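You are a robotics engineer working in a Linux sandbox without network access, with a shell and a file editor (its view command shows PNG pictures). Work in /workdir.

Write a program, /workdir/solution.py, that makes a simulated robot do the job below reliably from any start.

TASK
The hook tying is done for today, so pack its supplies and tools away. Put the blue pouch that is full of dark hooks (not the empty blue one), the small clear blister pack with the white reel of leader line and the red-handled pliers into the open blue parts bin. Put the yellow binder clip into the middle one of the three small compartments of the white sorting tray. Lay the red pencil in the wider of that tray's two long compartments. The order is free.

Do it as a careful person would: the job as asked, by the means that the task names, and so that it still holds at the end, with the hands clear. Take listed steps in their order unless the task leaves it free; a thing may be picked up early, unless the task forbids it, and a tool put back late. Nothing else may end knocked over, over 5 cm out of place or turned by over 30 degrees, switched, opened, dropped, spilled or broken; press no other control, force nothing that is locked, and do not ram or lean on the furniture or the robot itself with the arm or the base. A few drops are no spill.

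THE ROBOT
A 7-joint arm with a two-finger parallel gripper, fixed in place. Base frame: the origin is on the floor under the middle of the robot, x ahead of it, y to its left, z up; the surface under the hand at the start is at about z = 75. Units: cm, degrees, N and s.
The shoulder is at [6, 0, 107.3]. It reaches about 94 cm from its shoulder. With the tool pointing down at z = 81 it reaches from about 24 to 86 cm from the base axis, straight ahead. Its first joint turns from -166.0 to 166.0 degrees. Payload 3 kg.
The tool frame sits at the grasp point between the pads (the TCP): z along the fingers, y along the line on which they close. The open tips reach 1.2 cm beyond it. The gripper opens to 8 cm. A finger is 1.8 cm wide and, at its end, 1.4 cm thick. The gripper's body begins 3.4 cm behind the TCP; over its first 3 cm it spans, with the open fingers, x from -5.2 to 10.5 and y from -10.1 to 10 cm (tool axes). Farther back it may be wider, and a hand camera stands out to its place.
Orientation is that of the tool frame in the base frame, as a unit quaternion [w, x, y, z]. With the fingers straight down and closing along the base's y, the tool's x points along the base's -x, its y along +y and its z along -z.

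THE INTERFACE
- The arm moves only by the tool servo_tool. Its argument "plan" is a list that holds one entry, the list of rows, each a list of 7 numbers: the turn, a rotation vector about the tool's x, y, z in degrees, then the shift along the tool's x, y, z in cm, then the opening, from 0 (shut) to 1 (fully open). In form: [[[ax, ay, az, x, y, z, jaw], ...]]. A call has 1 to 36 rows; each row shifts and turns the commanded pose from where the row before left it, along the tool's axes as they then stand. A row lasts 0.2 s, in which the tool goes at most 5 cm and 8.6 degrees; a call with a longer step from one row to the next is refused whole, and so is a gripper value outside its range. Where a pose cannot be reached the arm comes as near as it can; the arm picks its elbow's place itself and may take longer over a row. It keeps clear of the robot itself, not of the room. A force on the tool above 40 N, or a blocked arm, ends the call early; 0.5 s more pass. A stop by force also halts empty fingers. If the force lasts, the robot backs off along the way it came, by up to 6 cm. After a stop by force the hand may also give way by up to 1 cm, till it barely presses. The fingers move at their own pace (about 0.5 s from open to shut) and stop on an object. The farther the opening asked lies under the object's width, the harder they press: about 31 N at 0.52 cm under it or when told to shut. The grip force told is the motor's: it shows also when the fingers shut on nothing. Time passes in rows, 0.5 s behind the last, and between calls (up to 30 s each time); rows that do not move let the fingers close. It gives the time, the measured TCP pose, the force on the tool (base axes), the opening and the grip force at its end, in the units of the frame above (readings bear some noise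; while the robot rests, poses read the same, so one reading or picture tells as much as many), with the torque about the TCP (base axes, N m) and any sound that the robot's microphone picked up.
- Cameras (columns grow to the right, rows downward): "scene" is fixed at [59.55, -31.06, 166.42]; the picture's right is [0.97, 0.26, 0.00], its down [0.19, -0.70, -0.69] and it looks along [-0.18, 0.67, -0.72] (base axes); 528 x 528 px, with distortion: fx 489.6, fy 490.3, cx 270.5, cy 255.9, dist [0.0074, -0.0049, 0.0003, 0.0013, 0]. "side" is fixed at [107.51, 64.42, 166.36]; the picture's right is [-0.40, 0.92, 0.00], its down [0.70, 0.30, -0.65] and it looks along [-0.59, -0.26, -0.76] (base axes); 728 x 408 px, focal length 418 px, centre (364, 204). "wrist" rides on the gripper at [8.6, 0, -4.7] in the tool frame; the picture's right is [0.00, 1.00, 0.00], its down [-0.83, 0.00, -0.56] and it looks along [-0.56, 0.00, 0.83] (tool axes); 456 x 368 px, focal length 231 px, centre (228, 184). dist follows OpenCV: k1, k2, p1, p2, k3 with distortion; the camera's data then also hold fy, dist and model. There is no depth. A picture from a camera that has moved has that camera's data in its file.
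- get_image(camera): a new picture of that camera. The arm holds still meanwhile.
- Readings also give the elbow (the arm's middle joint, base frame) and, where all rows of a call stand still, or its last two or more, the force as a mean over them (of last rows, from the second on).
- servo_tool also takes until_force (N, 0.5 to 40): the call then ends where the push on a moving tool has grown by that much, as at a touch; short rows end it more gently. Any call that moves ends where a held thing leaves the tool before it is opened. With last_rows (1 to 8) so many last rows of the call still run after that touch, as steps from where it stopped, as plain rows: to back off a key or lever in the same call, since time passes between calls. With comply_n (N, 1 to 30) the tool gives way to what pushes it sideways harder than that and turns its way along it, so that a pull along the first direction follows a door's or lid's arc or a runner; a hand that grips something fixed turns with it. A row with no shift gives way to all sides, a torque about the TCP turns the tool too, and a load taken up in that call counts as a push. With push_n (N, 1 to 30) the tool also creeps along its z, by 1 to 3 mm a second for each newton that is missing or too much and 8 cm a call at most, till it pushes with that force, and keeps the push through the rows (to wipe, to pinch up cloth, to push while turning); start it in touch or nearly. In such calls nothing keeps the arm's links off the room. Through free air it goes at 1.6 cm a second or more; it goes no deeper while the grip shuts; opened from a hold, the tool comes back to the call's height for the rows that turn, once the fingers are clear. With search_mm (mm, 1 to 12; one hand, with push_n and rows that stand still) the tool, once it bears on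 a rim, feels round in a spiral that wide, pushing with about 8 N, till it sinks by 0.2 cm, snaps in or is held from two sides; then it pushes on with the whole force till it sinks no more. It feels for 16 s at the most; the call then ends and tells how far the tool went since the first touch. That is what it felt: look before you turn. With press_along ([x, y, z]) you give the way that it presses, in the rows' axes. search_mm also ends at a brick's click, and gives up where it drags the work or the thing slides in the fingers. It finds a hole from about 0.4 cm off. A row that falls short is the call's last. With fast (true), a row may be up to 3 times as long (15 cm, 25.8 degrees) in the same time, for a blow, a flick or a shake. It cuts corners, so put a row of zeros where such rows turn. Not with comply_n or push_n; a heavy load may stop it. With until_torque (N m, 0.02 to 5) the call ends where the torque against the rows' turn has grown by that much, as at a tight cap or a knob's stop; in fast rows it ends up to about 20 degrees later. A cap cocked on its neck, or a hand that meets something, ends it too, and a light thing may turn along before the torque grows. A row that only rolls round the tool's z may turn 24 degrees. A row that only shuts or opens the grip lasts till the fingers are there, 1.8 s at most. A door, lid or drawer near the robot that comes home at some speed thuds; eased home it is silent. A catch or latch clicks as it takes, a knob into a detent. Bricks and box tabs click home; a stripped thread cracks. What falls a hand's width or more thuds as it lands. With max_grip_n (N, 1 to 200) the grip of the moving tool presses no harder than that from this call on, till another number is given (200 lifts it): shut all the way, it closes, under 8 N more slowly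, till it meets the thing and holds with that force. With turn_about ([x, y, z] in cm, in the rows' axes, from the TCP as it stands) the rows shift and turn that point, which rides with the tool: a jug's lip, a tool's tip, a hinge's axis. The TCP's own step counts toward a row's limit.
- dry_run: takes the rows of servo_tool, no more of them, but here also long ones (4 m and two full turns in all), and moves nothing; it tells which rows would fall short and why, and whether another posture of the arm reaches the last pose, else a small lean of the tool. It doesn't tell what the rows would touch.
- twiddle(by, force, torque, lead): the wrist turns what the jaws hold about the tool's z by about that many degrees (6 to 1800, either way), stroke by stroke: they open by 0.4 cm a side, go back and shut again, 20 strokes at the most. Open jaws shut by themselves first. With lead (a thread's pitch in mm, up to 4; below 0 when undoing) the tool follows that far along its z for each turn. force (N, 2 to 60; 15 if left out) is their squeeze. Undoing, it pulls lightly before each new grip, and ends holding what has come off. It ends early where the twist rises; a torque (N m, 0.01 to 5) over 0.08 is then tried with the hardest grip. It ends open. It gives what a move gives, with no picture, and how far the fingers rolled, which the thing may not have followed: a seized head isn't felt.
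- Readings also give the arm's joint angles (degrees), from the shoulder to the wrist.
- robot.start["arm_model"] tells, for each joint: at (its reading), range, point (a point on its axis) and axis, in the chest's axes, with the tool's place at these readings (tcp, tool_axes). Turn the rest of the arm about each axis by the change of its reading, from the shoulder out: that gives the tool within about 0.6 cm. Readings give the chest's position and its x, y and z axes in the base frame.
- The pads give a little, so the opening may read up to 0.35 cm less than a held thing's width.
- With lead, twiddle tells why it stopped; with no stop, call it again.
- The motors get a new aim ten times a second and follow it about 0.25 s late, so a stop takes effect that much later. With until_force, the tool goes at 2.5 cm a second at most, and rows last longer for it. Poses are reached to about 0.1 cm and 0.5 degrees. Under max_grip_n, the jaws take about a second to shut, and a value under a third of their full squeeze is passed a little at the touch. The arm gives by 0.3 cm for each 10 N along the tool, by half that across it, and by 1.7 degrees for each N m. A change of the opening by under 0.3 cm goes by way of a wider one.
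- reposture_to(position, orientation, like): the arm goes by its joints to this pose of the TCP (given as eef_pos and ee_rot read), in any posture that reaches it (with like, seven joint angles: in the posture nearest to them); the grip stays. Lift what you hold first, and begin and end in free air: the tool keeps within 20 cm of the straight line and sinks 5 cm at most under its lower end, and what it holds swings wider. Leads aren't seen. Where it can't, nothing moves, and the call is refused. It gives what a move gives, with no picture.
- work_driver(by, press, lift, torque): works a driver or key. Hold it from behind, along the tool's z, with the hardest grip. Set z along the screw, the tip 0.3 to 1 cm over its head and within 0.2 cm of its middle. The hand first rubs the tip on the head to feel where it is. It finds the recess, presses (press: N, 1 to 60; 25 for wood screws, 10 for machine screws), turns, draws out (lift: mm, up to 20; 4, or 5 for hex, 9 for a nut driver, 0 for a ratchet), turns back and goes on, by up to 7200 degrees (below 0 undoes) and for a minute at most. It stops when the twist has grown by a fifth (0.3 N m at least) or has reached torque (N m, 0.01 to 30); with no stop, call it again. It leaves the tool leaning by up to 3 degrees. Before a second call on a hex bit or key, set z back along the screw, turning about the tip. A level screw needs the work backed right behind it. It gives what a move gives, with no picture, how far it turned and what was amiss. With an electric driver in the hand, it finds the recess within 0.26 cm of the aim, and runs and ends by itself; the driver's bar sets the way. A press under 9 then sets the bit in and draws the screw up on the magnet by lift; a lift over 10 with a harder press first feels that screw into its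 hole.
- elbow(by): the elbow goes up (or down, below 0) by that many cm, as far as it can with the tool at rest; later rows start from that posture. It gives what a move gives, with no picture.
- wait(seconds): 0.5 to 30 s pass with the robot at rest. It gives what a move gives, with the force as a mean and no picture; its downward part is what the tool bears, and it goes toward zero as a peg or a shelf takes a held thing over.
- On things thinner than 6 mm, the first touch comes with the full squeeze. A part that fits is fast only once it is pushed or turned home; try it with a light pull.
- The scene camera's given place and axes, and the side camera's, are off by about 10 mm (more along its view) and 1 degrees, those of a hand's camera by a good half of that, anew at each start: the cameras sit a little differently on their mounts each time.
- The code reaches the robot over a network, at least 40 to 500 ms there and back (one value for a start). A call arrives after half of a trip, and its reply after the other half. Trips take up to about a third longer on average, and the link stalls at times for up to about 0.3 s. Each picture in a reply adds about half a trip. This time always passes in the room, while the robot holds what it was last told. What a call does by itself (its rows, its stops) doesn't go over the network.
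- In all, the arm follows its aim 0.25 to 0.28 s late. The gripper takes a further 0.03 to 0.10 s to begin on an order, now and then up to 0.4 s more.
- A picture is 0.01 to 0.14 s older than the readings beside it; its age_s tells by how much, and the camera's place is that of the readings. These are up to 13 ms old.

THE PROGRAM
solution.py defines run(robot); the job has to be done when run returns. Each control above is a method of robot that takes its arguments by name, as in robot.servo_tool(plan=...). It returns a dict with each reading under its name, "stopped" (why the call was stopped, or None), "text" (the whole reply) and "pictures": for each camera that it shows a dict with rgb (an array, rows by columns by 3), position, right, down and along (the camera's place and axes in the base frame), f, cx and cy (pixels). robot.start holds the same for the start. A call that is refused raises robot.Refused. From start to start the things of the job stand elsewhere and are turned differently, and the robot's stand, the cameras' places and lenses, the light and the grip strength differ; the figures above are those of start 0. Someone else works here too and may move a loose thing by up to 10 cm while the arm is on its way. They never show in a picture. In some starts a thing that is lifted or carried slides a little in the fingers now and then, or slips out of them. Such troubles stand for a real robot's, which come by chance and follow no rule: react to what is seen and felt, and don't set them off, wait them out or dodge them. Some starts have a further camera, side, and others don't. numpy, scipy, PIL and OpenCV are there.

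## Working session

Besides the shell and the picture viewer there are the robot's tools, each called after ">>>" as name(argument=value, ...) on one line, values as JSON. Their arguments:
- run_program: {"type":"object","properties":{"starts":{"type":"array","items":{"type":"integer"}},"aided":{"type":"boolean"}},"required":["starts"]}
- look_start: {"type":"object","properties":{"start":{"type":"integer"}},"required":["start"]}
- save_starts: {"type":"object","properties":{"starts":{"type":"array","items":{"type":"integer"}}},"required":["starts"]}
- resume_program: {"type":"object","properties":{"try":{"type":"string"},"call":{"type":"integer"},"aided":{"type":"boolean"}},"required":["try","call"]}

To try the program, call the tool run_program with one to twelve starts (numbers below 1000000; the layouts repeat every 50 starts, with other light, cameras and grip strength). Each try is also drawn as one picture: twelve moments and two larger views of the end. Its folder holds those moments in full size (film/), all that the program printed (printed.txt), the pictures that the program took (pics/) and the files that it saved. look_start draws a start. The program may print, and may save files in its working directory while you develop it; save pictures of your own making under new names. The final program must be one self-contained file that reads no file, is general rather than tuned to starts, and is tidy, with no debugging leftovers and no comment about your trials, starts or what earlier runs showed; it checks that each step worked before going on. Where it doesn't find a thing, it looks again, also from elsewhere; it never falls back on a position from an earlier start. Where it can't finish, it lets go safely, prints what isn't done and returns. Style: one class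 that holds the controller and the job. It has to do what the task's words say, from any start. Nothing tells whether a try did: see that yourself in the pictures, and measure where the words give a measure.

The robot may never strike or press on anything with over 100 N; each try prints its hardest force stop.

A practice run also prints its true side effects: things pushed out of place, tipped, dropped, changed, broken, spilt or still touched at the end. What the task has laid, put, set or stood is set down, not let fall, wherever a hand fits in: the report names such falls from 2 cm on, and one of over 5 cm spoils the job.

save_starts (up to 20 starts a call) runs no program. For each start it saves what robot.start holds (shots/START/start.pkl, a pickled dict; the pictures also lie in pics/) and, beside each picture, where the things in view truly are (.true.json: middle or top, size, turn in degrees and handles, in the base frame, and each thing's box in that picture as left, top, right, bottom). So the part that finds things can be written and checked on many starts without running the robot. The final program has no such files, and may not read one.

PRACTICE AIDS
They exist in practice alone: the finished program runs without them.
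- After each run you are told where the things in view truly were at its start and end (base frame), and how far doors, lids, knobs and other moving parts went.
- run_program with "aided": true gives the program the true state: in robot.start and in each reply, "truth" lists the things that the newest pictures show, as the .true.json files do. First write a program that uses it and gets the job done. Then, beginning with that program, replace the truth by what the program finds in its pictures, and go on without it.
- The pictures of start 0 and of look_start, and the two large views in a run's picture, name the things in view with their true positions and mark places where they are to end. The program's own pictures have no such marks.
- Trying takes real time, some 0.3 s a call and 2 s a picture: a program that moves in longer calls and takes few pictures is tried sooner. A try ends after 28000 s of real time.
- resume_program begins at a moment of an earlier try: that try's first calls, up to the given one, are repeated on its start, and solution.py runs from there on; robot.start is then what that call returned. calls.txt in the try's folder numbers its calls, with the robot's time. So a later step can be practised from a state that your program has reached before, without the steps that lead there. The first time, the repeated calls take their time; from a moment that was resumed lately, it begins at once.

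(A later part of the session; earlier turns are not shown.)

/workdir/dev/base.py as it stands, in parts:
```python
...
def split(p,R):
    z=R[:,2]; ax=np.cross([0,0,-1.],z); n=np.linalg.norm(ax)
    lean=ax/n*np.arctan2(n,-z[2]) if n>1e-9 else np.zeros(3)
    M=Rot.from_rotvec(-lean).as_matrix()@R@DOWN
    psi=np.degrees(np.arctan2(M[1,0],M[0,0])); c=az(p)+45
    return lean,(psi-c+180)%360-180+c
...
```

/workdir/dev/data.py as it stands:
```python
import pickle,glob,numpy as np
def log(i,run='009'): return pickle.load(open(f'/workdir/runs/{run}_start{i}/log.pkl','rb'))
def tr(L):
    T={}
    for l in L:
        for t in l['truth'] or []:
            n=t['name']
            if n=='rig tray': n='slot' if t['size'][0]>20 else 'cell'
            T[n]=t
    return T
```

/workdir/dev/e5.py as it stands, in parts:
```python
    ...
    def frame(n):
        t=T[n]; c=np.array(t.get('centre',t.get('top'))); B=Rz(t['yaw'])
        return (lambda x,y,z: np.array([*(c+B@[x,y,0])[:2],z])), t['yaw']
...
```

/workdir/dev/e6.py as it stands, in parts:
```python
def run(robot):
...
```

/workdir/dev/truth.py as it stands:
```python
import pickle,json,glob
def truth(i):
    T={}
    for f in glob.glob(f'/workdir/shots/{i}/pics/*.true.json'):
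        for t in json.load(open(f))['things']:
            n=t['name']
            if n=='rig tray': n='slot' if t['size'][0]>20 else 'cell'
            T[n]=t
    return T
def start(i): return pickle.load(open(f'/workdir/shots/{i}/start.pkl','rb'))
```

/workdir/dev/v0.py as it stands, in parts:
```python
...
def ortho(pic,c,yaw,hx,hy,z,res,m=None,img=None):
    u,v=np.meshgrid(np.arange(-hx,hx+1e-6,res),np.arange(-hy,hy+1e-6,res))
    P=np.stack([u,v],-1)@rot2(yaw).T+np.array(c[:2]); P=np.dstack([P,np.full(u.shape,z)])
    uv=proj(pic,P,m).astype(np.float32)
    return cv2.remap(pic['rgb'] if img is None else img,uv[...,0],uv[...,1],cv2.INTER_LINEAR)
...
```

```bash
cd /workdir; python - <<'E'
import sys; sys.path.insert(0,'dev')
from data import *; from v0 import *; from mont import mont
M=pickle.load(open('dev/mounts.pkl','rb'))
rows=[]
def grid(im,hx,hy,res):
    im=im.copy()
    for x in range(-int(hx),int(hx)+1):
        u=int(round((x+hx)/res)); im[:(10 if x%5==0 else 4),u]=(0,255,0)
    for y in range(-int(hy),int(hy)+1):
        v=int(round((y+hy)/res)); im[v,:(10 if y%5==0 else 4)]=(0,255,0)
    return im
for n,hx,hy,z,res,cols in [('binder clip',4,4,75.6,0.05,12),('leader line pack',6,6,75.3,0.075,12),('pliers',10,4,75.9,0.0625,6),('pencil',10,1.5,75.4,0.0625,6)]:
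    ims=[]
    for i in range(12):
        L=log(i);T=tr(L); t=T[n]; p=[l['pic'] for l in L if l['tag']==n][0]
        ims.append(grid(ortho(p,t['centre'],t['yaw'],hx,hy,z,res,M[i][3:]),hx,hy,res)[...,::-1])
    for k in range(0,12,cols):
        r=np.hstack(ims[k:k+cols]); rows.append(np.pad(r,((0,2),(0,1940-r.shape[1]),(0,0))))
cv2.imwrite('dev/a.png',np.vstack(rows))
E
```

```text
(no output)
```

View /workdir/dev/a.png

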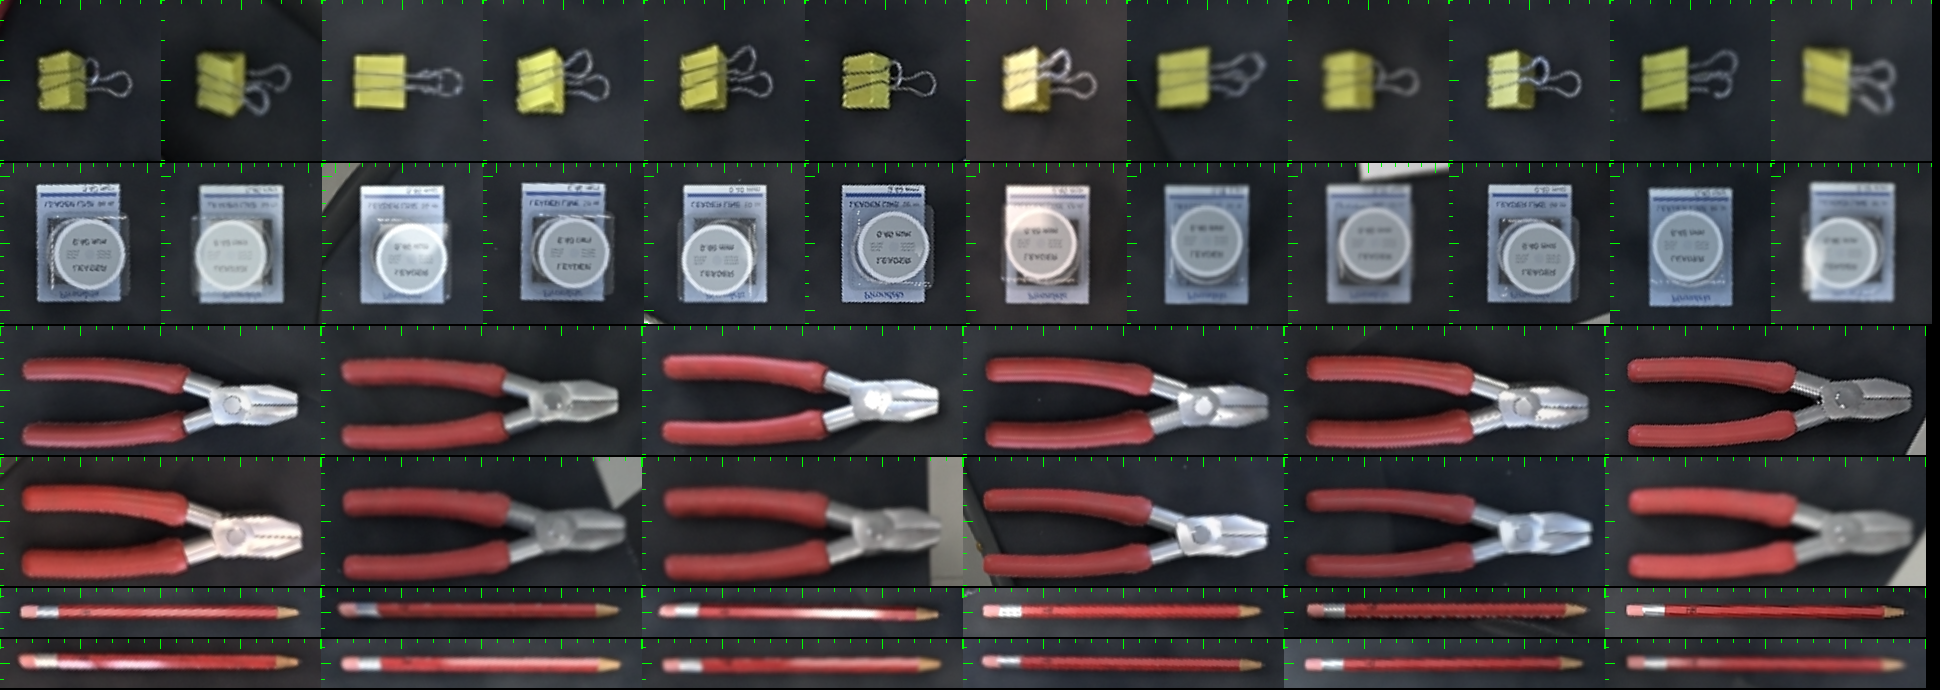

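```bash
cd /workdir; python - <<'E'
import sys; sys.path.insert(0,'dev')
from data import *; from v0 import *; from mont import mont
M=pickle.load(open('dev/mounts.pkl','rb'))
rows=[]
def grid(im,hx,hy,res):
    im=im.copy()
    for x in range(-int(hx),int(hx)+1):
        u=int(round((x+hx)/res)); im[:(10 if x%5==0 else 4),u]=(0,255,0)
    for y in range(-int(hy),int(hy)+1):
        v=int(round((y+hy)/res)); im[v,:(10 if y%5==0 else 4)]=(0,255,0)
    return im
for n,hx,hy,z,res,cols,N in [('blue bin',10,15,87.5,0.0625,6,6),('tray',15,10,78.3,0.0625,4,4),('hook pouch',8,8,76.0,0.1,12,12)]:
    ims=[]
    for i in range(N):
        L=log(i);T=tr(L); t=T['sorting tray' if n=='tray' else n]; p=[l['pic'] for l in L if l['tag']==n][0]
        c=t.get('centre',t.get('top')); yaw=t.get('yaw')
        if n=='tray': c=M[i][:2]; yaw=M[i][2]
        if yaw is None:
            k=np.array(t['corners']); d=k[1]-k[0]; yaw=np.degrees(np.arctan2(d[1],d[0]))
        ims.append(grid(ortho(p,c,yaw,hx,hy,z,res,M[i][3:]),hx,hy,res)[...,::-1])
    for k in range(0,N,cols):
        r=np.hstack(ims[k:k+cols]); rows.append(np.pad(r,((0,2),(0,1940-r.shape[1]),(0,0))))
cv2.imwrite('dev/a.png',np.vstack(rows))
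E
```

```text
(no output)
```

View /workdir/dev/a.png

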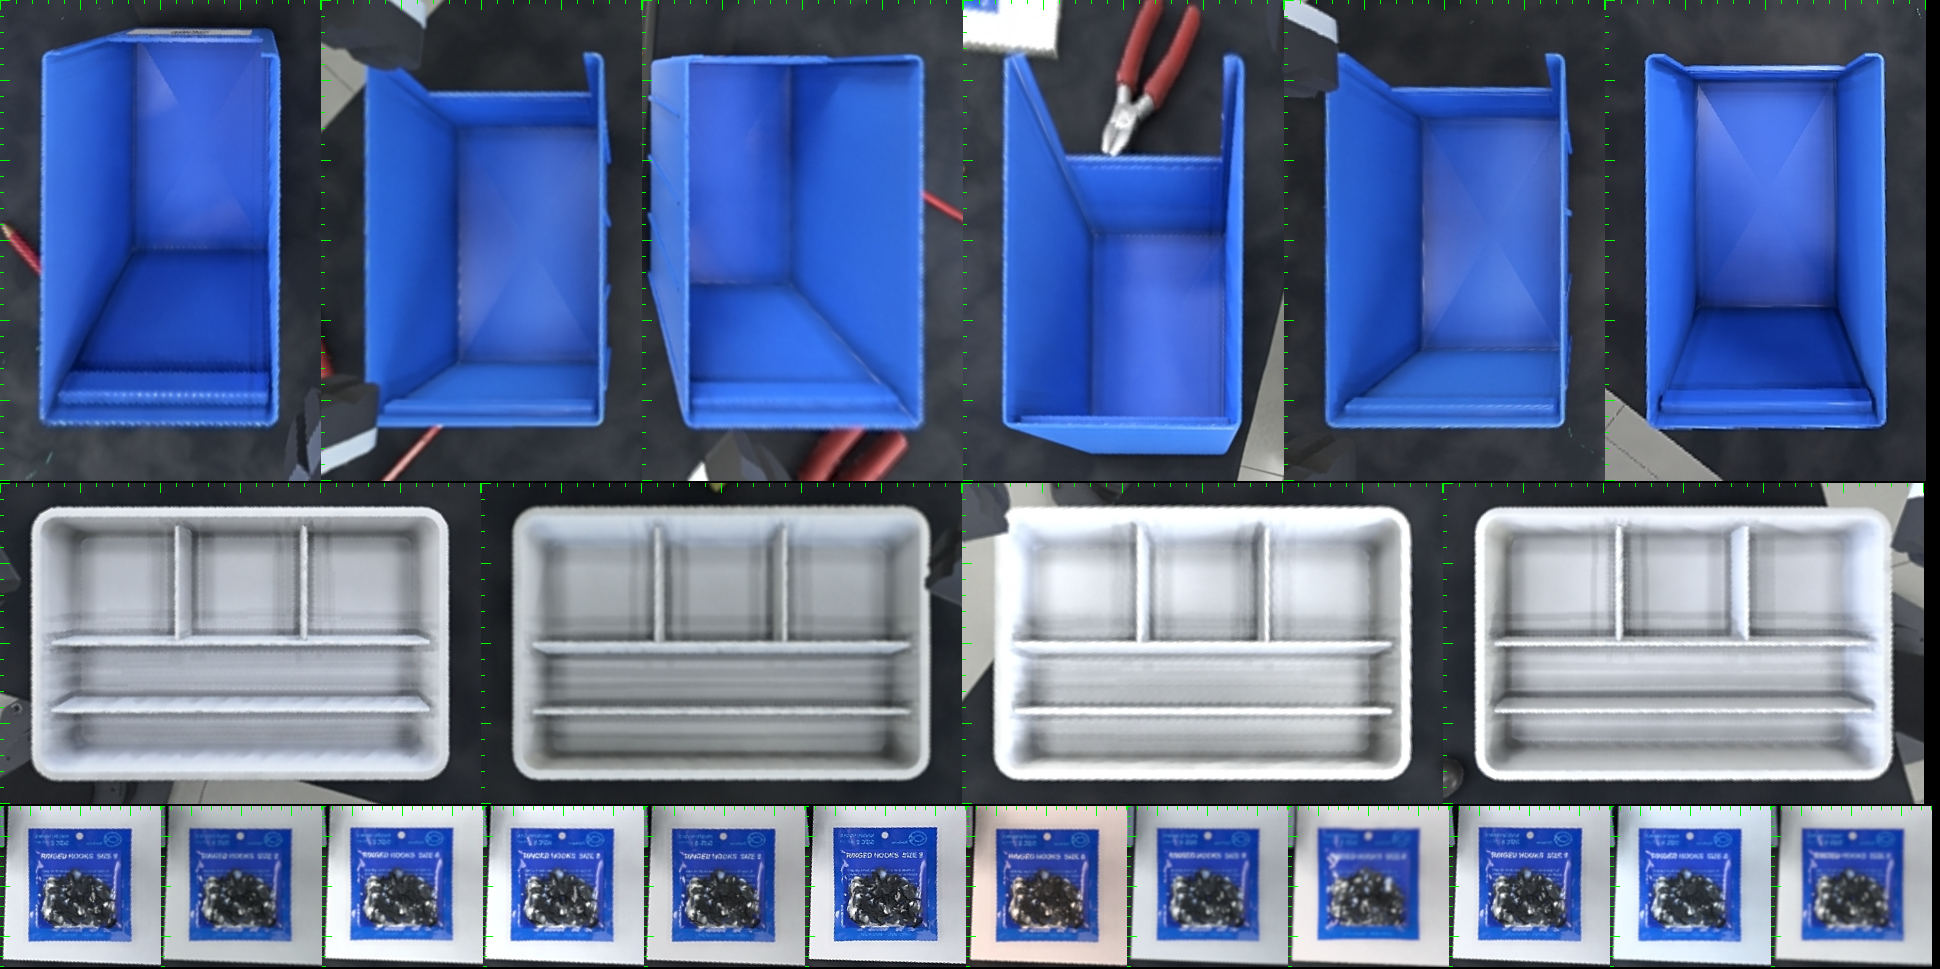

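```bash
cd /workdir; python - <<'E'
import sys; sys.path.insert(0,'dev')
from truth import *; from v0 import *
import collections
R=collections.defaultdict(list)
for i in range(35):
    T=truth(i); sc=start(i)['pictures']['scene']
    aim=sc['position']+sc['along']*(75-sc['position'][2])/sc['along'][2]; a0=np.degrees(np.arctan2(aim[1],aim[0]-6))
    s=start(i); ah=np.degrees(np.arctan2(s['eef_pos'][1],s['eef_pos'][0]-6)); R['hand'].append((np.hypot(s['eef_pos'][0]-6,s['eef_pos'][1]),ah-a0,s['eef_pos'][2]))
    for n,t in T.items():
        c=t.get('centre',t.get('top')); R[n].append((np.hypot(c[0]-6,c[1]),np.degrees(np.arctan2(c[1],c[0]-6))-a0,c[2]))
for n,v in R.items():
    v=np.array(v); print(n,len(v),'r',np.percentile(v[:,0],[0,10,50,90,100]).round(),'az-a0',np.percentile(v[:,1],[0,50,100]).round(),'z',v[:,2].min(),v[:,2].max())
E
ls runs/009_start0 runs/009_start0/pics | head -20; cat runs/009_start0/pics/*wrist.json | head -c 600
```

```text
hand 35 r [34. 36. 44. 50. 55.] az-a0 [-44.   8.  64.] z 108.74 119.0
hook pouch 35 r [69. 73. 74. 80. 80.] az-a0 [-10.  11.  35.] z 76.0 76.0
blue bin 29 r [51. 54. 64. 74. 79.] az-a0 [-42. -26. -16.] z 75.4 75.4
leader line pack 35 r [40. 45. 56. 63. 66.] az-a0 [-2. 21. 48.] z 76.0 76.0
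binder clip 34 r [34. 38. 46. 61. 71.] az-a0 [-13.  21.  46.] z 75.4 75.4
cell 35 r [51. 57. 62. 73. 79.] az-a0 [23. 48. 73.] z 75.4 75.4
pliers 35 r [36. 38. 49. 56. 60.] az-a0 [-16.   1.  17.] z 75.8 75.8
pencil 35 r [61. 67. 78. 85. 86.] az-a0 [-35.  -8.  22.] z 75.4 75.6
slot 35 r [51. 57. 62. 70. 75.] az-a0 [28. 49. 68.] z 75.4 75.4
sorting tray 7 r [58. 58. 62. 66. 69.] az-a0 [26. 52. 58.] z 76.7 76.7
clip jaw 21 r [36. 38. 45. 56. 59.] az-a0 [-11.  24.  47.] z 75.9 75.9
parts bin 7 r [53. 55. 60. 61. 61.] az-a0 [-41. -24. -16.] z 81.2 81.2
foam board 2 r [72. 72. 72. 73. 73.] az-a0 [ 5. 10. 16.] z 75.3 75.3
runs/009_start0:
calls.txt
film
film.png
log.pkl
pics
printed.txt
solution.py

runs/009_start0/pics:
000_scene.json
000_scene.png
000_side.json
000_side.png
000_wrist.json
000_wrist.png
003_wrist.json
003_wrist.png
005_wrist.json
005_wrist.png
{"position": [1.21, 50.7, 120.55], "right": [-0.0016, 1.0, 0.0004], "down": [0.8276, 0.0011, 0.5613], "along": [0.5613, 0.0012, -0.8276], "f": 230.9, "cx": 228.0, "cy": 184.0, "age_s": 0.032}{"position": [62.18, 25.94, 120.94], "right": [0.4173, -0.9089, -0.0008], "down": [-0.9036, -0.4149, 0.1062], "along": [-0.0969, -0.0436, -0.9943], "f": 230.9, "cx": 228.0, "cy": 184.0, "age_s": 0.028}{"position": [37.3, 53.55, 120.94], "right": [0.8653, -0.5014, 0.0047], "down": [-0.4989, -0.8598, 0.1094], "along": [-0.0508, -0.0971, -0.994], "f": 230.9, "cx": 228.0, "cy": 184.0, "age_s": 0.039}{"position
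```

```bash
cd /workdir; cat > dev/p1_head.py <<'E'
"""Packs the hook-tying things away: pliers, line pack and hook pouch into the blue bin,
the binder clip and the pencil into their compartments of the sorting tray.

Lengths are in cm and angles in degrees, in the robot's base frame. The pose of a thing is
(x, y, z of what it rests on, yaw). Things are found by matching simple shape models to
the pictures; grips and places are chosen by trying the hand's shape against what stands around.
"""
import itertools
from types import SimpleNamespace

import cv2
import numpy as np
from scipy.optimize import least_squares, minimize
from scipy.spatial.transform import Rotation

TABLE = 75.0
SHOULDER = np.array([6.0, 0.0, 107.3])
DOWN = np.diag([-1.0, 1.0, -1.0])
CAMERA_AT = np.array([8.6, 0.0, -4.7])
CAMERA_TILT = 34.0
FULL_GAP = 8.0
TIP = 1.23
RED, YELLOW, BLUE, LIGHT, SOLID, GREY, DARK, UNSEEN = range(8)

# What the hand must keep clear of, as blocks (x0, x1, y0, y1, height) in each thing's own frame.
BLOCKS = {
    'bin': [(-7.5, -6.8, -11.8, 11.8, 12.5), (6.8, 7.5, -11.8, 11.8, 12.5),
            (-7.5, 7.5, 10.0, 11.8, 12.5), (-7.5, 7.5, -11.8, -11.0, 6.9),
            (-7.5, 7.5, -11.8, 11.8, 0.4)],
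    'tray': [(-13.0, 13.0, -8.5, -7.4, 3.5), (-13.0, 13.0, 7.4, 8.5, 3.5),
             (-13.0, -11.8, -8.5, 8.5, 3.5), (11.8, 13.0, -8.5, 8.5, 3.5),
             (-13.0, 13.0, -0.25, 0.2, 3.2), (-13.0, 13.0, 3.95, 4.4, 3.2),
             (-4.1, -3.65, -8.5, 0.0, 3.2), (3.65, 4.1, -8.5, 0.0, 3.2),
             (-13.0, 13.0, -8.5, 8.5, 0.4)],
    'pliers': [(-8.6, 1.6, -2.7, 2.7, 1.6), (1.6, 8.6, -1.3, 1.3, 1.4)],
    'pack': [(-3.1, 3.1, -4.4, 4.4, 1.9)],
    'pouch': [(-5.2, 5.2, -6.8, 4.5, 1.5)],
    'clip': [(-1.1, 3.4, -1.25, 1.25, 2.0)],
    'pencil': [(-8.6, 8.6, -0.4, 0.4, 0.8)],
}

# Where each thing goes: the container, and the compartment as (x0, x1, y0, y1) in its frame.
BIN_INSIDE = (-6.8, 6.8, -11.0, 11.0)
GOALS = {
    'pliers': ('bin', BIN_INSIDE),
    'pack': ('bin', BIN_INSIDE),
    'pouch': ('bin', BIN_INSIDE),
    'clip': ('tray', (-3.65, 3.65, -7.4, -0.25)),
    'pencil': ('tray', (-11.8, 11.8, 0.2, 3.95)),
}


def spin(axis, angle):
    """Rotation matrix about the x (0), y (1) or z (2) axis."""
    c, s = np.cos(np.radians(angle)), np.sin(np.radians(angle))
    i, j = (axis + 1) % 3, (axis + 2) % 3
    m = np.eye(3)
    m[i, i], m[i, j], m[j, i], m[j, j] = c, -s, s, c
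    return m


def to_base(points, pose):
    return np.asarray(points, float) @ spin(2, pose[3]).T + pose[:3]


def to_local(points, pose):
    return (np.asarray(points, float) - pose[:3]) @ spin(2, pose[3])


def lattice(x0, x1, y0, y1, z0, z1, step):
    """Points that fill a box, its faces included."""
    axes = [np.linspace(a, b, int(np.ceil(abs(b - a) / step)) + 1)
            for a, b in ((x0, x1), (y0, y1), (z0, z1))]
    return np.stack(np.meshgrid(*axes), -1).reshape(-1, 3)


def ramp(value, low, high):
    return np.clip((value - low) / (high - low), 0.0, 1.0)


def bearing(point):
    return np.degrees(np.arctan2(point[1] - SHOULDER[1], point[0] - SHOULDER[0]))


def polar(radius, angle, z):
    return np.array([*(SHOULDER + spin(2, angle)[:, 0] * radius)[:2], z])


def wrap(angle):
    return (angle + 180.0) % 360.0 - 180.0

E
cat > dev/p2_see.py <<'E'
    # ------------------------------------------------------------------ pictures

    def view_of(self, picture, on_wrist):
        """A picture as maps of colour classes, with its camera and the hand masked out."""
        rgb = picture['rgb'].astype(np.float32)
        top, low = rgb.max(2), rgb.min(2)
        neutral = (low > 90) & (top < 245) & (top < 1.4 * low)
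        if neutral.sum() > 300:
            cast = np.median(rgb[neutral] / rgb[neutral].mean(1, keepdims=True), 0)
            rgb /= cast
        r, g, b = cv2.split(rgb)
        cloth, white = np.percentile(rgb.max(2), [12, 98])
        level = (rgb.max(2) - cloth) / max(white - cloth, 120.0)
        maps = np.zeros((*r.shape, 8), np.float32)
        maps[..., RED] = ramp((r - np.maximum(g, b)) / (r + 25), 0.15, 0.35)
        maps[..., YELLOW] = ramp((np.minimum(r, g) - b - 0.7 * np.abs(r - g)) / (g + 25), 0.12, 0.32)
        maps[..., BLUE] = ramp((b - (r + g) / 2) / (b + 40), 0.25, 0.42)
        maps[..., SOLID] = ramp(level, 0.13, 0.36)
        maps[..., LIGHT] = maps[..., SOLID] * (1 - maps[..., [RED, YELLOW, BLUE]].max(2))
        maps[..., GREY] = (rgb.mean(2) - cloth) / max(white - cloth, 120.0)
        maps[..., DARK] = (1 - ramp(level, 0.2, 0.45)) * (1 - maps[..., BLUE])
        view = SimpleNamespace(
            maps=maps, on_wrist=on_wrist, eye=np.array(picture['position'], float),
            axes=np.array([picture[k] for k in ('right', 'down', 'along')], float),
            focal=np.array([picture['f'], picture.get('fy', picture['f'])]),
            centre=np.array([picture['cx'], picture['cy']]), dist=picture.get('dist'))
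        if on_wrist:
            hidden = np.zeros(r.shape, np.uint8)
            for part in [*self.finger_points(self.gap), self.load]:
                part = part @ self.rot.T + self.pos
                part = part[(part - view.eye) @ view.axes[2] > 1.0]
                if len(part):
                    hull = cv2.convexHull(self.project(view, part).astype(np.int32))
                    cv2.fillConvexPoly(hidden, hull, 1)
            hidden[-12:] = 1
            pad = 15 if self.mount.any() else 45
            maps[cv2.dilate(hidden, np.ones((pad, pad), np.uint8)) > 0] = np.eye(8)[UNSEEN]
        return view

    def snap(self, camera='wrist'):
        picture = self.robot.get_image(camera=camera)['pictures'][camera]
        return self.view_of(picture, camera == 'wrist')

    def camera_of(self, view, mount=None):
        """Place and axes of a view's camera, corrected for how it sits on the wrist."""
        if not view.on_wrist:
            return view.eye, view.axes
        mount = self.mount if mount is None else mount
        return (view.eye + mount[:3] @ view.axes,
                Rotation.from_rotvec(mount[3:], degrees=True).as_matrix() @ view.axes)

    def project(self, view, points):
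        eye, axes = self.camera_of(view)
        q = (points - eye) @ axes.T
        xy = q[..., :2] / np.maximum(q[..., 2:], 1e-3)
        if view.dist is not None:
            rr = np.minimum((xy ** 2).sum(-1, keepdims=True), 1.0)
            xy = xy * (1 + rr * (view.dist[0] + rr * (view.dist[1] + rr * view.dist[4])))
        return np.clip(xy * view.focal + view.centre, -5000, 5000)

    def sample(self, view, points):
        """The view's colour classes at points in space (an array of one or two axes of points)."""
        pixels = self.project(view, points).astype(np.float32)
        flat = pixels.reshape(-1, pixels.shape[-2], 2)
        halves = [cv2.remap(np.ascontiguousarray(view.maps[..., k:k + 4]), flat, None,
                            cv2.INTER_LINEAR, borderValue=(0, 0, 0, k // 4)) for k in (0, 4)]
        return np.concatenate(halves, -1).reshape(*pixels.shape[:-1], 8)

    # ------------------------------------------------------------------ finding things

    @staticmethod
    def appearance(name):
        """How a thing looks: groups of (colour class, weight, points in its frame)."""
        step = 0.5 if name in ('bin', 'tray') else 0.3 if name == 'pouch' else 0.15
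        grid = lattice(-16.5, 16.5, -16.5, 16.5, 0, 0, step)
        x, y = grid[:, 0], grid[:, 1]

        def box(x0, x1, y0, y1):
            return np.maximum(np.maximum(x0 - x, x - x1), np.maximum(y0 - y, y - y1))

        def band(colour, weight, distance, near, far, z):
            return colour, weight, grid[(distance > near) & (distance <= far)] + (0, 0, z)

        def patch(colour, weight, distance, z, inner=9.0, outer=0.9):
            return [band(colour, weight, distance, -inner, 0, z),
                    band(colour, -weight, distance, 0, outer, z)]

        if name == 'bin':
            rim = box(-7.5, 7.5, -11.8, 11.8)
            return [band(BLUE, 1.0, rim, -9, 0, 12.5), band(BLUE, -1.0, rim, 0, 2.5, 12.5)]
        if name == 'tray':
            return patch(LIGHT, 1.0, box(-13, 13, -8.5, 8.5), 3.4, outer=2.0)
        if name == 'pliers':
            middle = np.interp(x, (-8.6, -5.0, -1.5, 1.6), (2.05, 2.02, 1.75, 1.3))
            handles = np.maximum(np.abs(np.abs(y) - middle) - 0.72, box(-8.6, 1.6, -9, 9))
            head = box(3.2, 8.3, -0.75, 0.75)
            return [*patch(RED, 0.8, handles, 0.9), band(LIGHT, 0.2, head, -9, 0, 1.0),
                    band(RED, -0.5, head, -9, 0, 1.0)]
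        if name == 'pack':
            card, reel = box(-3.1, 3.1, -4.4, 4.4), np.hypot(x, y)
            return [band(LIGHT, 0.8, card, -1.0, 0, 0.3), band(SOLID, -1.0, card, 0, 1.0, 0.3),
                    band(LIGHT, 0.2, reel, -1, 1.8, 1.7)]
        if name == 'pouch':
            film, lump = box(-5.2, 5.2, -6.8, 4.5), np.hypot(x, y)
            return [*patch(BLUE, 0.5, film, 0.8, 1.2, 1.2), band(DARK, 0.6, lump, -1, 2.6, 1.4),
                    band(BLUE, -0.6, lump, -1, 2.6, 1.4)]
        if name == 'clip':
            wires, beside = box(1.5, 3.3, -0.7, 0.7), box(-3.3, 3.3, -3.3, 3.3)
            beside[(box(-1.5, 1.5, -1.7, 1.7) < 0) | (box(0, 4, -1.1, 1.1) < 0)] = 9
            return [*patch(YELLOW, 1.0, box(-1.05, 1.05, -1.25, 1.25), 1.0),
                    band(GREY, 0.7, wires, -9, 0, 1.0), band(GREY, -0.7, beside, -9, 0, 1.0)]
        return [*patch(RED, 0.55, box(-6.7, 6.7, -0.38, 0.38), 0.4),
                *patch(SOLID, 0.45, box(-8.5, 8.5, -0.38, 0.38), 0.4)]

    def search(self, name, view, centre, radius, rest=TABLE):
        """The best few (score, pose) for a thing within a radius of a point, in one view."""
        groups = self.looks[name]
        step = 0.6 if name in ('bin', 'tray') else 0.4 if name == 'pouch' else 0.25
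        half = int(max(np.hypot(*p[:, :2].T).max() for _, _, p in groups) / step) + 2
        count = int(radius / step) + half
        u, v = np.meshgrid(*[np.arange(-count, count + 1) * step] * 2)
        height = rest + groups[0][2][0, 2]
        maps = self.sample(view, np.dstack([u + centre[0], v + centre[1], np.full(u.shape, height)]))
        best, yaws = np.full(u.shape, -9.0), np.zeros(u.shape)
        period = 360 if name in ('pliers', 'pouch', 'clip') else 180
        for yaw in range(0, period, {'pencil': 4, 'clip': 15}.get(name, 6)):
            kernels = np.zeros((8, 2 * half + 1, 2 * half + 1), np.float32)
            for colour, weight, points in groups:
                col, row = np.rint((points @ spin(2, yaw).T)[:, :2] / step).astype(int).T + half
                np.add.at(kernels[colour], (row, col), weight / len(points))
                np.add.at(kernels[UNSEEN], (row, col), 0.6 * min(weight, 0) / len(points))
            score = sum(cv2.filter2D(maps[..., k], -1, kernels[k]) for k in range(8) if kernels[k].any())
            yaws[score > best] = yaw
            best = np.maximum(best, score)
        best[np.hypot(u, v) > radius] = -9
        found = []
        for _ in range(3):
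            at = np.unravel_index(best.argmax(), best.shape)
            found.append((best[at], np.array([u[at] + centre[0], v[at] + centre[1], rest, yaws[at]])))
            best[np.hypot(u - u[at], v - v[at]) < 0.6 * half * step + 2] = -9
        return found

    def refine(self, name, views, pose):
        """Fits a thing's look closely to some views; gives (score, pose)."""
        terms = []
        for view in views:
            groups = [(c, w, p[self.sample(view, to_base(p, pose))[:, UNSEEN] < 0.01], len(p))
                      for c, w, p in self.looks[name]]
            if all(len(p) > 0.4 * whole for _, _, p, whole in groups):
                terms.append((view, np.vstack([p for _, _, p, _ in groups]),
                              np.concatenate([np.full(len(p), c) for c, _, p, _ in groups]),
                              np.concatenate([np.full(len(p), w / len(p)) for _, w, p, _ in groups])))
        if not terms:
            return 0.0, pose

        def misfit(trial):
            scores = [self.sample(view, to_base(points, trial))[np.arange(len(points)), colours] @ weights
                      for view, points, colours, weights in terms]
            return 0.004 * abs(trial[2] - TABLE) - np.mean(scores)

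        simplex = np.vstack([pose, pose + np.diag([0.4, 0.4, 0.4, 4.0])])
        fit = minimize(misfit, pose, method='Nelder-Mead',
                       options=dict(initial_simplex=simplex, xatol=0.03, fatol=1e-3, maxfev=250))
        return -fit.fun, fit.x

    @staticmethod
    def outline(name):
        """Points on a container's upper edges, and their outward normals."""
        a, b, z, corner = (7.45, 11.7, 12.5, 1.5) if name == 'bin' else (13.0, 8.5, 3.4, 2.5)
        front = 6.9 if name == 'bin' else z
        sides = [(lattice(corner - a, a - corner, b, b, z, z, 0.7), (0, 1, 0)),
                 (lattice(corner - a, a - corner, -b, -b, front, front, 0.7), (0, -1, 0)),
                 (lattice(a, a, corner - b, b - corner, z, z, 0.7), (1, 0, 0)),
                 (lattice(-a, -a, corner - b, b - corner, z, z, 0.7), (-1, 0, 0))]
        return (np.vstack([p for p, _ in sides]),
                np.vstack([np.tile(n, (len(p), 1)) for p, n in sides]).astype(float))

    def edges(self, name, view, pose, reach):
        """Looks for a container's edge across each outline point: rays, and which are seen and found."""
        points, normals = self.outline(name)
        t = np.arange(-reach - 0.4, reach + 0.41, 0.04)
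        lines = to_base(points[:, None] + normals[:, None] * t[:, None], pose)
        maps = self.sample(view, lines)
        profile = maps[..., BLUE if name == 'bin' else GREY]
        drop = -np.gradient(cv2.GaussianBlur(profile, (0, 0), 2, sigmaY=0.01), axis=1) / 0.04
        peak = (drop * (np.abs(t) <= reach)).argmax(1)
        strength = drop[np.arange(len(peak)), peak]
        weights = np.clip(drop - 0.4 * strength[:, None], 0, None) * (np.abs(t - t[peak, None]) < 0.4) + 1e-9
        spots = (lines * weights[..., None]).sum(1) / weights.sum(1)[:, None]
        eye, axes = self.camera_of(view)
        to_eye = to_local(eye, pose) - points
        overhang = 0.2 if name == 'tray' else -0.05
        seen = (maps[..., UNSEEN].max(1) < 0.01) & ((to_eye * normals).sum(1) < overhang * to_eye[:, 2])
        return (spots - eye) @ axes.T, seen, seen & (strength > 0.35)

    def fit_container(self, name, views, pose, calibrate=False):
        """Fits the bin's or tray's edges to views, if asked with the wrist camera's mount.
        Gives (share of the edges in sight that fit, pose)."""
        points, normals = self.outline(name)
        pose = np.array([pose[0], pose[1], TABLE, pose[3]])
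        for reach in (2.0, 1.2, 0.7, 0.4):
            sightings = [self.edges(name, view, pose, reach) for view in views]
            before = pose

            def offsets(x):
                mount = x[3:] if calibrate else self.mount
                out = []
                for view, (rays, _, found) in zip(views, sightings):
                    eye, axes = self.camera_of(view, mount)
                    rays = rays[found] @ axes
                    spots = eye + rays * ((TABLE + points[found, 2] - eye[2]) / rays[:, 2])[:, None]
                    local = to_local(spots, (x[0], x[1], TABLE, x[2]))
                    out.append(((local - points[found]) * normals[found]).sum(1))
                return np.concatenate([*out, 0.01 * (x[:3] - before[[0, 1, 3]]), 0.05 * x[3:]])

            guess = np.r_[pose[[0, 1, 3]], self.mount if calibrate else []]
            fit = least_squares(offsets, guess, loss='cauchy', f_scale=reach / 8)
            pose = np.array([fit.x[0], fit.x[1], TABLE, fit.x[2]])
            if calibrate:
                self.mount = fit.x[3:]
        fitting = np.abs(fit.fun[:-len(guess)]) < 0.2
        facing = np.vstack([normals[found] for _, _, found in sightings])[fitting]
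        if np.abs(facing).sum(0)[:2].min() < 5:
            return 0.0, pose
        return fitting.sum() / sum(seen.sum() for _, seen, _ in sightings), pose

    def divider_contrast(self, view, pose):
        """How clearly the tray's two short dividers show where this pose puts them."""
        strip = lattice(-6.0, 6.0, -6.0, -1.5, 3.0, 3.0, 0.15)
        grey = self.sample(view, to_base(strip, pose))[:, GREY].reshape(-1, len(np.unique(strip[:, 0])))
        slope = np.abs(np.gradient(np.median(grey, 0)))
        near = np.abs(np.abs(np.unique(strip[:, 0])) - 3.9) < 0.9
        return slope[near].mean() / 0.15

    def match(self, name, view, centre, radius, rest=TABLE):
        """The best (score, pose) of a thing near a point, in a close view."""
        results = []
        for score, pose in self.search(name, view, centre, radius, rest)[:2]:
            turned = pose + (0, 0, 0, 180)
            if score < 0.2:
                results.append((0.0, pose))
            elif name == 'bin':
                results += [self.fit_container(name, [view], p) for p in (pose, turned)]
            elif name == 'tray':
                score, pose = self.fit_container(name, [view], pose)
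                sides = [(self.divider_contrast(view, p), p) for p in (pose, pose + (0, 0, 0, 180))]
                contrast, pose = max(sides, key=lambda side: side[0])
                results.append((score * (contrast > 0.05), pose))
            else:
                results.append(self.refine(name, [view], pose))
        return max(results, key=lambda result: result[0])

    def find_tall_things(self, views, centre):
        """Blocks for light things near a point that stand as high as the hand's body.
        A column holds one if it is seen light, all the way up, from every side."""
        step = 0.5
        u, v = np.meshgrid(*[np.arange(-24, 24.1, step)] * 2)
        misses, votes, top_views = np.zeros(u.shape), np.zeros(u.shape), np.zeros(u.shape)
        for view, z in itertools.product(views, (3.0, 6.0, 9.0, 11.0)):
            maps = self.sample(view, np.dstack([u + centre[0], v + centre[1], np.full(u.shape, TABLE + z)]))
            seen = maps[..., UNSEEN] < 0.01
            light = cv2.morphologyEx(maps[..., LIGHT], cv2.MORPH_CLOSE, np.ones((3, 3), np.uint8))
            misses += seen & (light < 0.3)
            votes += seen
            top_views += seen * (z > 10)
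        filled = ((misses <= 0.04 * votes) & (top_views >= 3)).astype(np.uint8)
        blocks = []
        for contour in cv2.findContours(filled, cv2.RETR_EXTERNAL, cv2.CHAIN_APPROX_NONE)[0]:
            (col, row), (a, b), yaw = cv2.minAreaRect(contour)
            if cv2.contourArea(contour) * step ** 2 > 4:
                a, b = (a + 2) * step / 2, (b + 2) * step / 2
                pose = np.array([centre[0] - 24 + col * step, centre[1] - 24 + row * step, TABLE, yaw])
                blocks.append((pose, (-a, a, -b, b, 12.6)))
        return blocks

E
cat > dev/off.py <<'E'
import sys; sys.path.insert(0,'/workdir/dev')
import numpy as np, pickle
from data import *
np.set_printoptions(precision=2,suppress=True,linewidth=170)
src=open('/workdir/dev/p1_head.py').read()+'''
class Packer:
    def __init__(self):
        self.mount=np.zeros(6); self.load=np.empty((0,3)); self.gap=8
        self.looks={n:self.appearance(n) for n in BLOCKS}
    @staticmethod
    def finger_points(gap):
        one=np.vstack([lattice(-0.9,0.9,0,1.34,-0.6,TIP,1.0),lattice(-1.05,1.05,0,2.44,-3.4,-2.2,1.3)])+(0,gap/2,0)
        return one, one*(1,-1,1)
'''+open('/workdir/dev/p2_see.py').read()
exec(src)
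NAMES={'pliers':'pliers','pack':'leader line pack','pouch':'hook pouch','clip':'binder clip','pencil':'pencil','bin':'blue bin','tray':'sorting tray'}
def tpose(T,n):
    if n=='tray' and 'sorting tray' not in T:
        t=T['slot']; return np.r_[to_base([0,-2.05,0],np.r_[t['top'][:2],75,t['yaw']]),t['yaw']]
    t=T.get(NAMES[n]) or T.get({'bin':'parts bin','clip':'clip jaw'}[n]); c=t.get('centre',t.get('top')); yaw=t.get('yaw')
    if yaw is None:
        k=np.array(t['corners']); d=k[1]-k[0]; yaw=np.degrees(np.arctan2(d[1],d[0]))
    off={'pliers':(0,.85,0),'clip':(-1,0,0),'pouch':(0,1.2,0)}.get(n,(0,0,0))
    return np.r_[to_base(off,np.r_[c[:2],75,yaw]),yaw]
def mkview(P,l):
    P.pos,P.rot,P.gap=l['p'],l['R'],l['gap']; return P.view_of(l['pic'],l['cam']=='wrist')
def err(n,pose,tp):
    per=180 if n in('pencil','pack') else 360
    return np.r_[to_local(pose[:3],tp),(pose[3]-tp[3]+per/2)%per-per/2]
E
cat > dev/t1.py <<'E'
from off import *
import time
M=pickle.load(open('/workdir/dev/mounts.pkl','rb'))
for n in sys.argv[1:]:
  print(n)
  for i in range(12):
    L=log(i);T=tr(L); P=Packer(); P.mount=M[i][3:]; tp=tpose(T,n)
    l=[l for l in L if l['tag']==('tray' if n=='tray' else NAMES[n])][0]; t0=time.time()
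    v=mkview(P,l); s,pose=P.match(n,v,tp+3,14); t1=time.time()
    # best false
    fl=[]
    for l2 in L:
        if l2['tag'] in('start','survey'): continue
        v2=mkview(P,l2); e,A=P.camera_of(v2); c=e+A[2]*(75-e[2])/A[2][2]
        if np.hypot(*(c-tp[:3])[:2])>19: fl.append((round(P.match(n,v2,c,12)[0],2),l2['tag'][:6]))
    print(' ',i,round(s,2),err(n,pose,tp),'%.1fs'%(t1-t0),'false',max(fl)[0],max(fl)[1], (round(P.divider_contrast(v,pose),3),round(P.divider_contrast(v,pose+(0,0,0,180)),3)) if n=='tray' else '')
E
cd dev; (python t1.py tray bin pliers > o1.txt 2>&1 &  python t1.py pack pouch clip pencil > o2.txt 2>&1; wait); cat o1.txt o2.txt | sed 's/np.float..//g'
```

```text
Still running in the background as job /tmp/bash_jobs.1000/76d9a985999a (pid 2024).
```

```bash
cd /workdir/dev; cat o1.txt o2.txt; top -bn1 | head -12; nproc
```

```text
top - 18:16:44 up 49 min,  0 users,  load average: 2.02, 1.78, 1.05
Tasks: 77 total, 3 running, 74 sleep, 0 d-sleep, 0 stopped, 0 zombie
%Cpu(s): 97.8 us,  0.0 sy,  0.0 ni,  0.0 id,  0.0 wa,  0.0 hi,  0.0 si,  2.2 st 
MiB Mem :   3987.2 total,   3581.4 free,    440.0 used,    180.0 buff/cache     
MiB Swap:      0.0 total,      0.0 free,      0.0 used.   3547.2 avail Mem 

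  PID USER      PR  NI    VIRT    RES    SHR S  %CPU  %MEM     TIME+ COMMAND
 2031 agent     20   0  531156 137184  56256 R 100.2   3.4   9:38.43 python3.13
 2032 agent     20   0  532840 137128  54704 R  95.4   3.4   9:32.61 python3.13
    1 root      10 -10   62572  11456   9184 S   0.0   0.3   0:17.17 process_a+
    2 root      20   0       0      0      0 S   0.0   0.0   0:00.01 kthreadd
    3 root      20   0       0      0      0 S   0.0   0.0   0:00.00 pool_work+
2
```

```bash
kill -- -$(cat /tmp/bash_jobs.1000/76d9a985999a/pid); cd /workdir/dev; cat > t0.py <<'E'
from off import *
import cProfile,pstats
M=pickle.load(open('/workdir/dev/mounts.pkl','rb'))
L=log(0);T=tr(L); P=Packer(); P.mount=M[0][3:]
def f():
  for n in ('pliers','tray'):
    tp=tpose(T,n); l=[l for l in L if l['tag']==('tray' if n=='tray' else NAMES[n])][0]
    v=mkview(P,l); print(P.match(n,v,tp+3,14),tp)
cProfile.run('f()','p.out'); pstats.Stats('p.out').sort_stats('tottime').print_stats(8)
E
timeout 200 python t0.py | tail -20 | cut -c1-150
```

```text
(np.float64(0.8417776890856731), array([ 42.23,  37.71,  75.26, 281.37])) [ 42.33  37.96  75.   -79.  ]
(np.float64(1.0), array([ 10.5 ,  62.29,  75.  , 118.64])) [ 10.4  62.2  75.  119. ]
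Mon Dec 21 18:17:00 2026    p.out

         30050 function calls (29968 primitive calls) in 4.859 seconds

   Ordered by: internal time
   List reduced from 355 to 8 due to restriction <8>

   ncalls  tottime  percall  cumtime  percall filename:lineno(function)
      240    3.330    0.014    3.330    0.014 {filter2D}
      370    0.729    0.002    0.729    0.002 {built-in method numpy.ascontiguousarray}
     1398    0.131    0.000    0.131    0.000 {method 'reduce' of 'numpy.ufunc' objects}
      600    0.089    0.000    0.089    0.000 {method 'at' of 'numpy.ufunc' objects}
        2    0.086    0.043    0.226    0.113 <string>:103(view_of)
      189    0.067    0.000    0.093    0.000 <string>:152(project)
      370    0.066    0.000    0.066    0.000 {remap}
        2    0.057    0.029    3.561    1.780 <string>:215(search)
```

```bash
cd /workdir/dev; python - <<'E'
s=open('p2_see.py').read()
old=s[s.index("        count = int(radius / step) + half"):s.index("        found = []\n")]
new='''        size = fft.next_fast_len(2 * (int(radius / step) + half), real=True)
        u, v = np.meshgrid(*[(np.arange(size) - size // 2) * step] * 2)
        height = rest + groups[0][2][0, 2]
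        maps = self.sample(view, np.dstack([u + centre[0], v + centre[1], np.full(u.shape, height)]))
        used = sorted({colour for colour, _, _ in groups} | {UNSEEN})
        spectra = fft.rfft2(maps[..., used].transpose(2, 0, 1))
        best, yaws = np.full(u.shape, -9.0), np.zeros(u.shape)
        period = 360 if name in ('pliers', 'pouch', 'clip') else 180
        for yaw in range(0, period, {'pencil': 4, 'clip': 15}.get(name, 7)):
            kernels = np.zeros((len(used), size, size), np.float32)
            for colour, weight, points in groups:
                col, row = -np.rint((points @ spin(2, yaw).T)[:, :2] / step).astype(int).T
                np.add.at(kernels[used.index(colour)], (row, col), weight / len(points))
                np.add.at(kernels[-1], (row, col), 0.6 * min(weight, 0) / len(points))
            score = fft.irfft2((spectra * fft.rfft2(kernels)).sum(0), u.shape)
            yaws[score > best] = yaw
            best = np.maximum(best, score)
        best[np.hypot(u, v) > radius] = -9
'''
s=s.replace(old,new)
s=s.replace('''        halves = [cv2.remap(np.ascontiguousarray(view.maps[..., k:k + 4]), flat, None,
                            cv2.INTER_LINEAR, borderValue=(0, 0, 0, k // 4)) for k in (0, 4)]
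''','''        halves = [cv2.remap(half, flat, None, cv2.INTER_LINEAR, borderValue=(0, 0, 0, k))
                  for k, half in enumerate(view.maps)]
''')
s=s.replace("            maps=maps, on_wrist=on_wrist, eye","            on_wrist=on_wrist, eye")
s=s.replace("= np.eye(8)[UNSEEN]\n","= np.eye(8)[UNSEEN]\n        view.maps = (maps[..., :4].copy(), maps[..., 4:].copy())\n")
open('p2_see.py','w').write(s)
s=open('p1_head.py').read()
s=s.replace("from scipy.optimize","from scipy import fft\nfrom scipy.optimize")
open('p1_head.py','w').write(s)
E
export OMP_NUM_THREADS=1 OPENBLAS_NUM_THREADS=1; timeout 200 python t0.py | tail -20 | cut -c1-150
```

```text
(np.float64(0.8417027124402818), array([ 42.23,  37.73,  75.22, 281.41])) [ 42.33  37.96  75.   -79.  ]
(np.float64(1.0), array([ 10.49,  62.29,  75.  , 118.64])) [ 10.4  62.2  75.  119. ]
Mon Dec 21 18:17:21 2026    p.out

         31816 function calls (31728 primitive calls) in 0.726 seconds

   Ordered by: internal time
   List reduced from 383 to 8 due to restriction <8>

   ncalls  tottime  percall  cumtime  percall filename:lineno(function)
      682    0.134    0.000    0.134    0.000 {method 'reduce' of 'numpy.ufunc' objects}
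      520    0.089    0.000    0.089    0.000 {method 'at' of 'numpy.ufunc' objects}
       80    0.069    0.001    0.070    0.001 {built-in method scipy.fft._pocketfft.pypocketfft.r2c}
        2    0.054    0.027    0.222    0.111 <string>:104(view_of)
        2    0.053    0.027    0.289    0.145 <string>:217(search)
      168    0.051    0.000    0.065    0.000 <string>:154(project)
      328    0.037    0.000    0.037    0.000 {remap}
      164    0.021    0.000    0.026    0.000 <string>:63(to_base)
```

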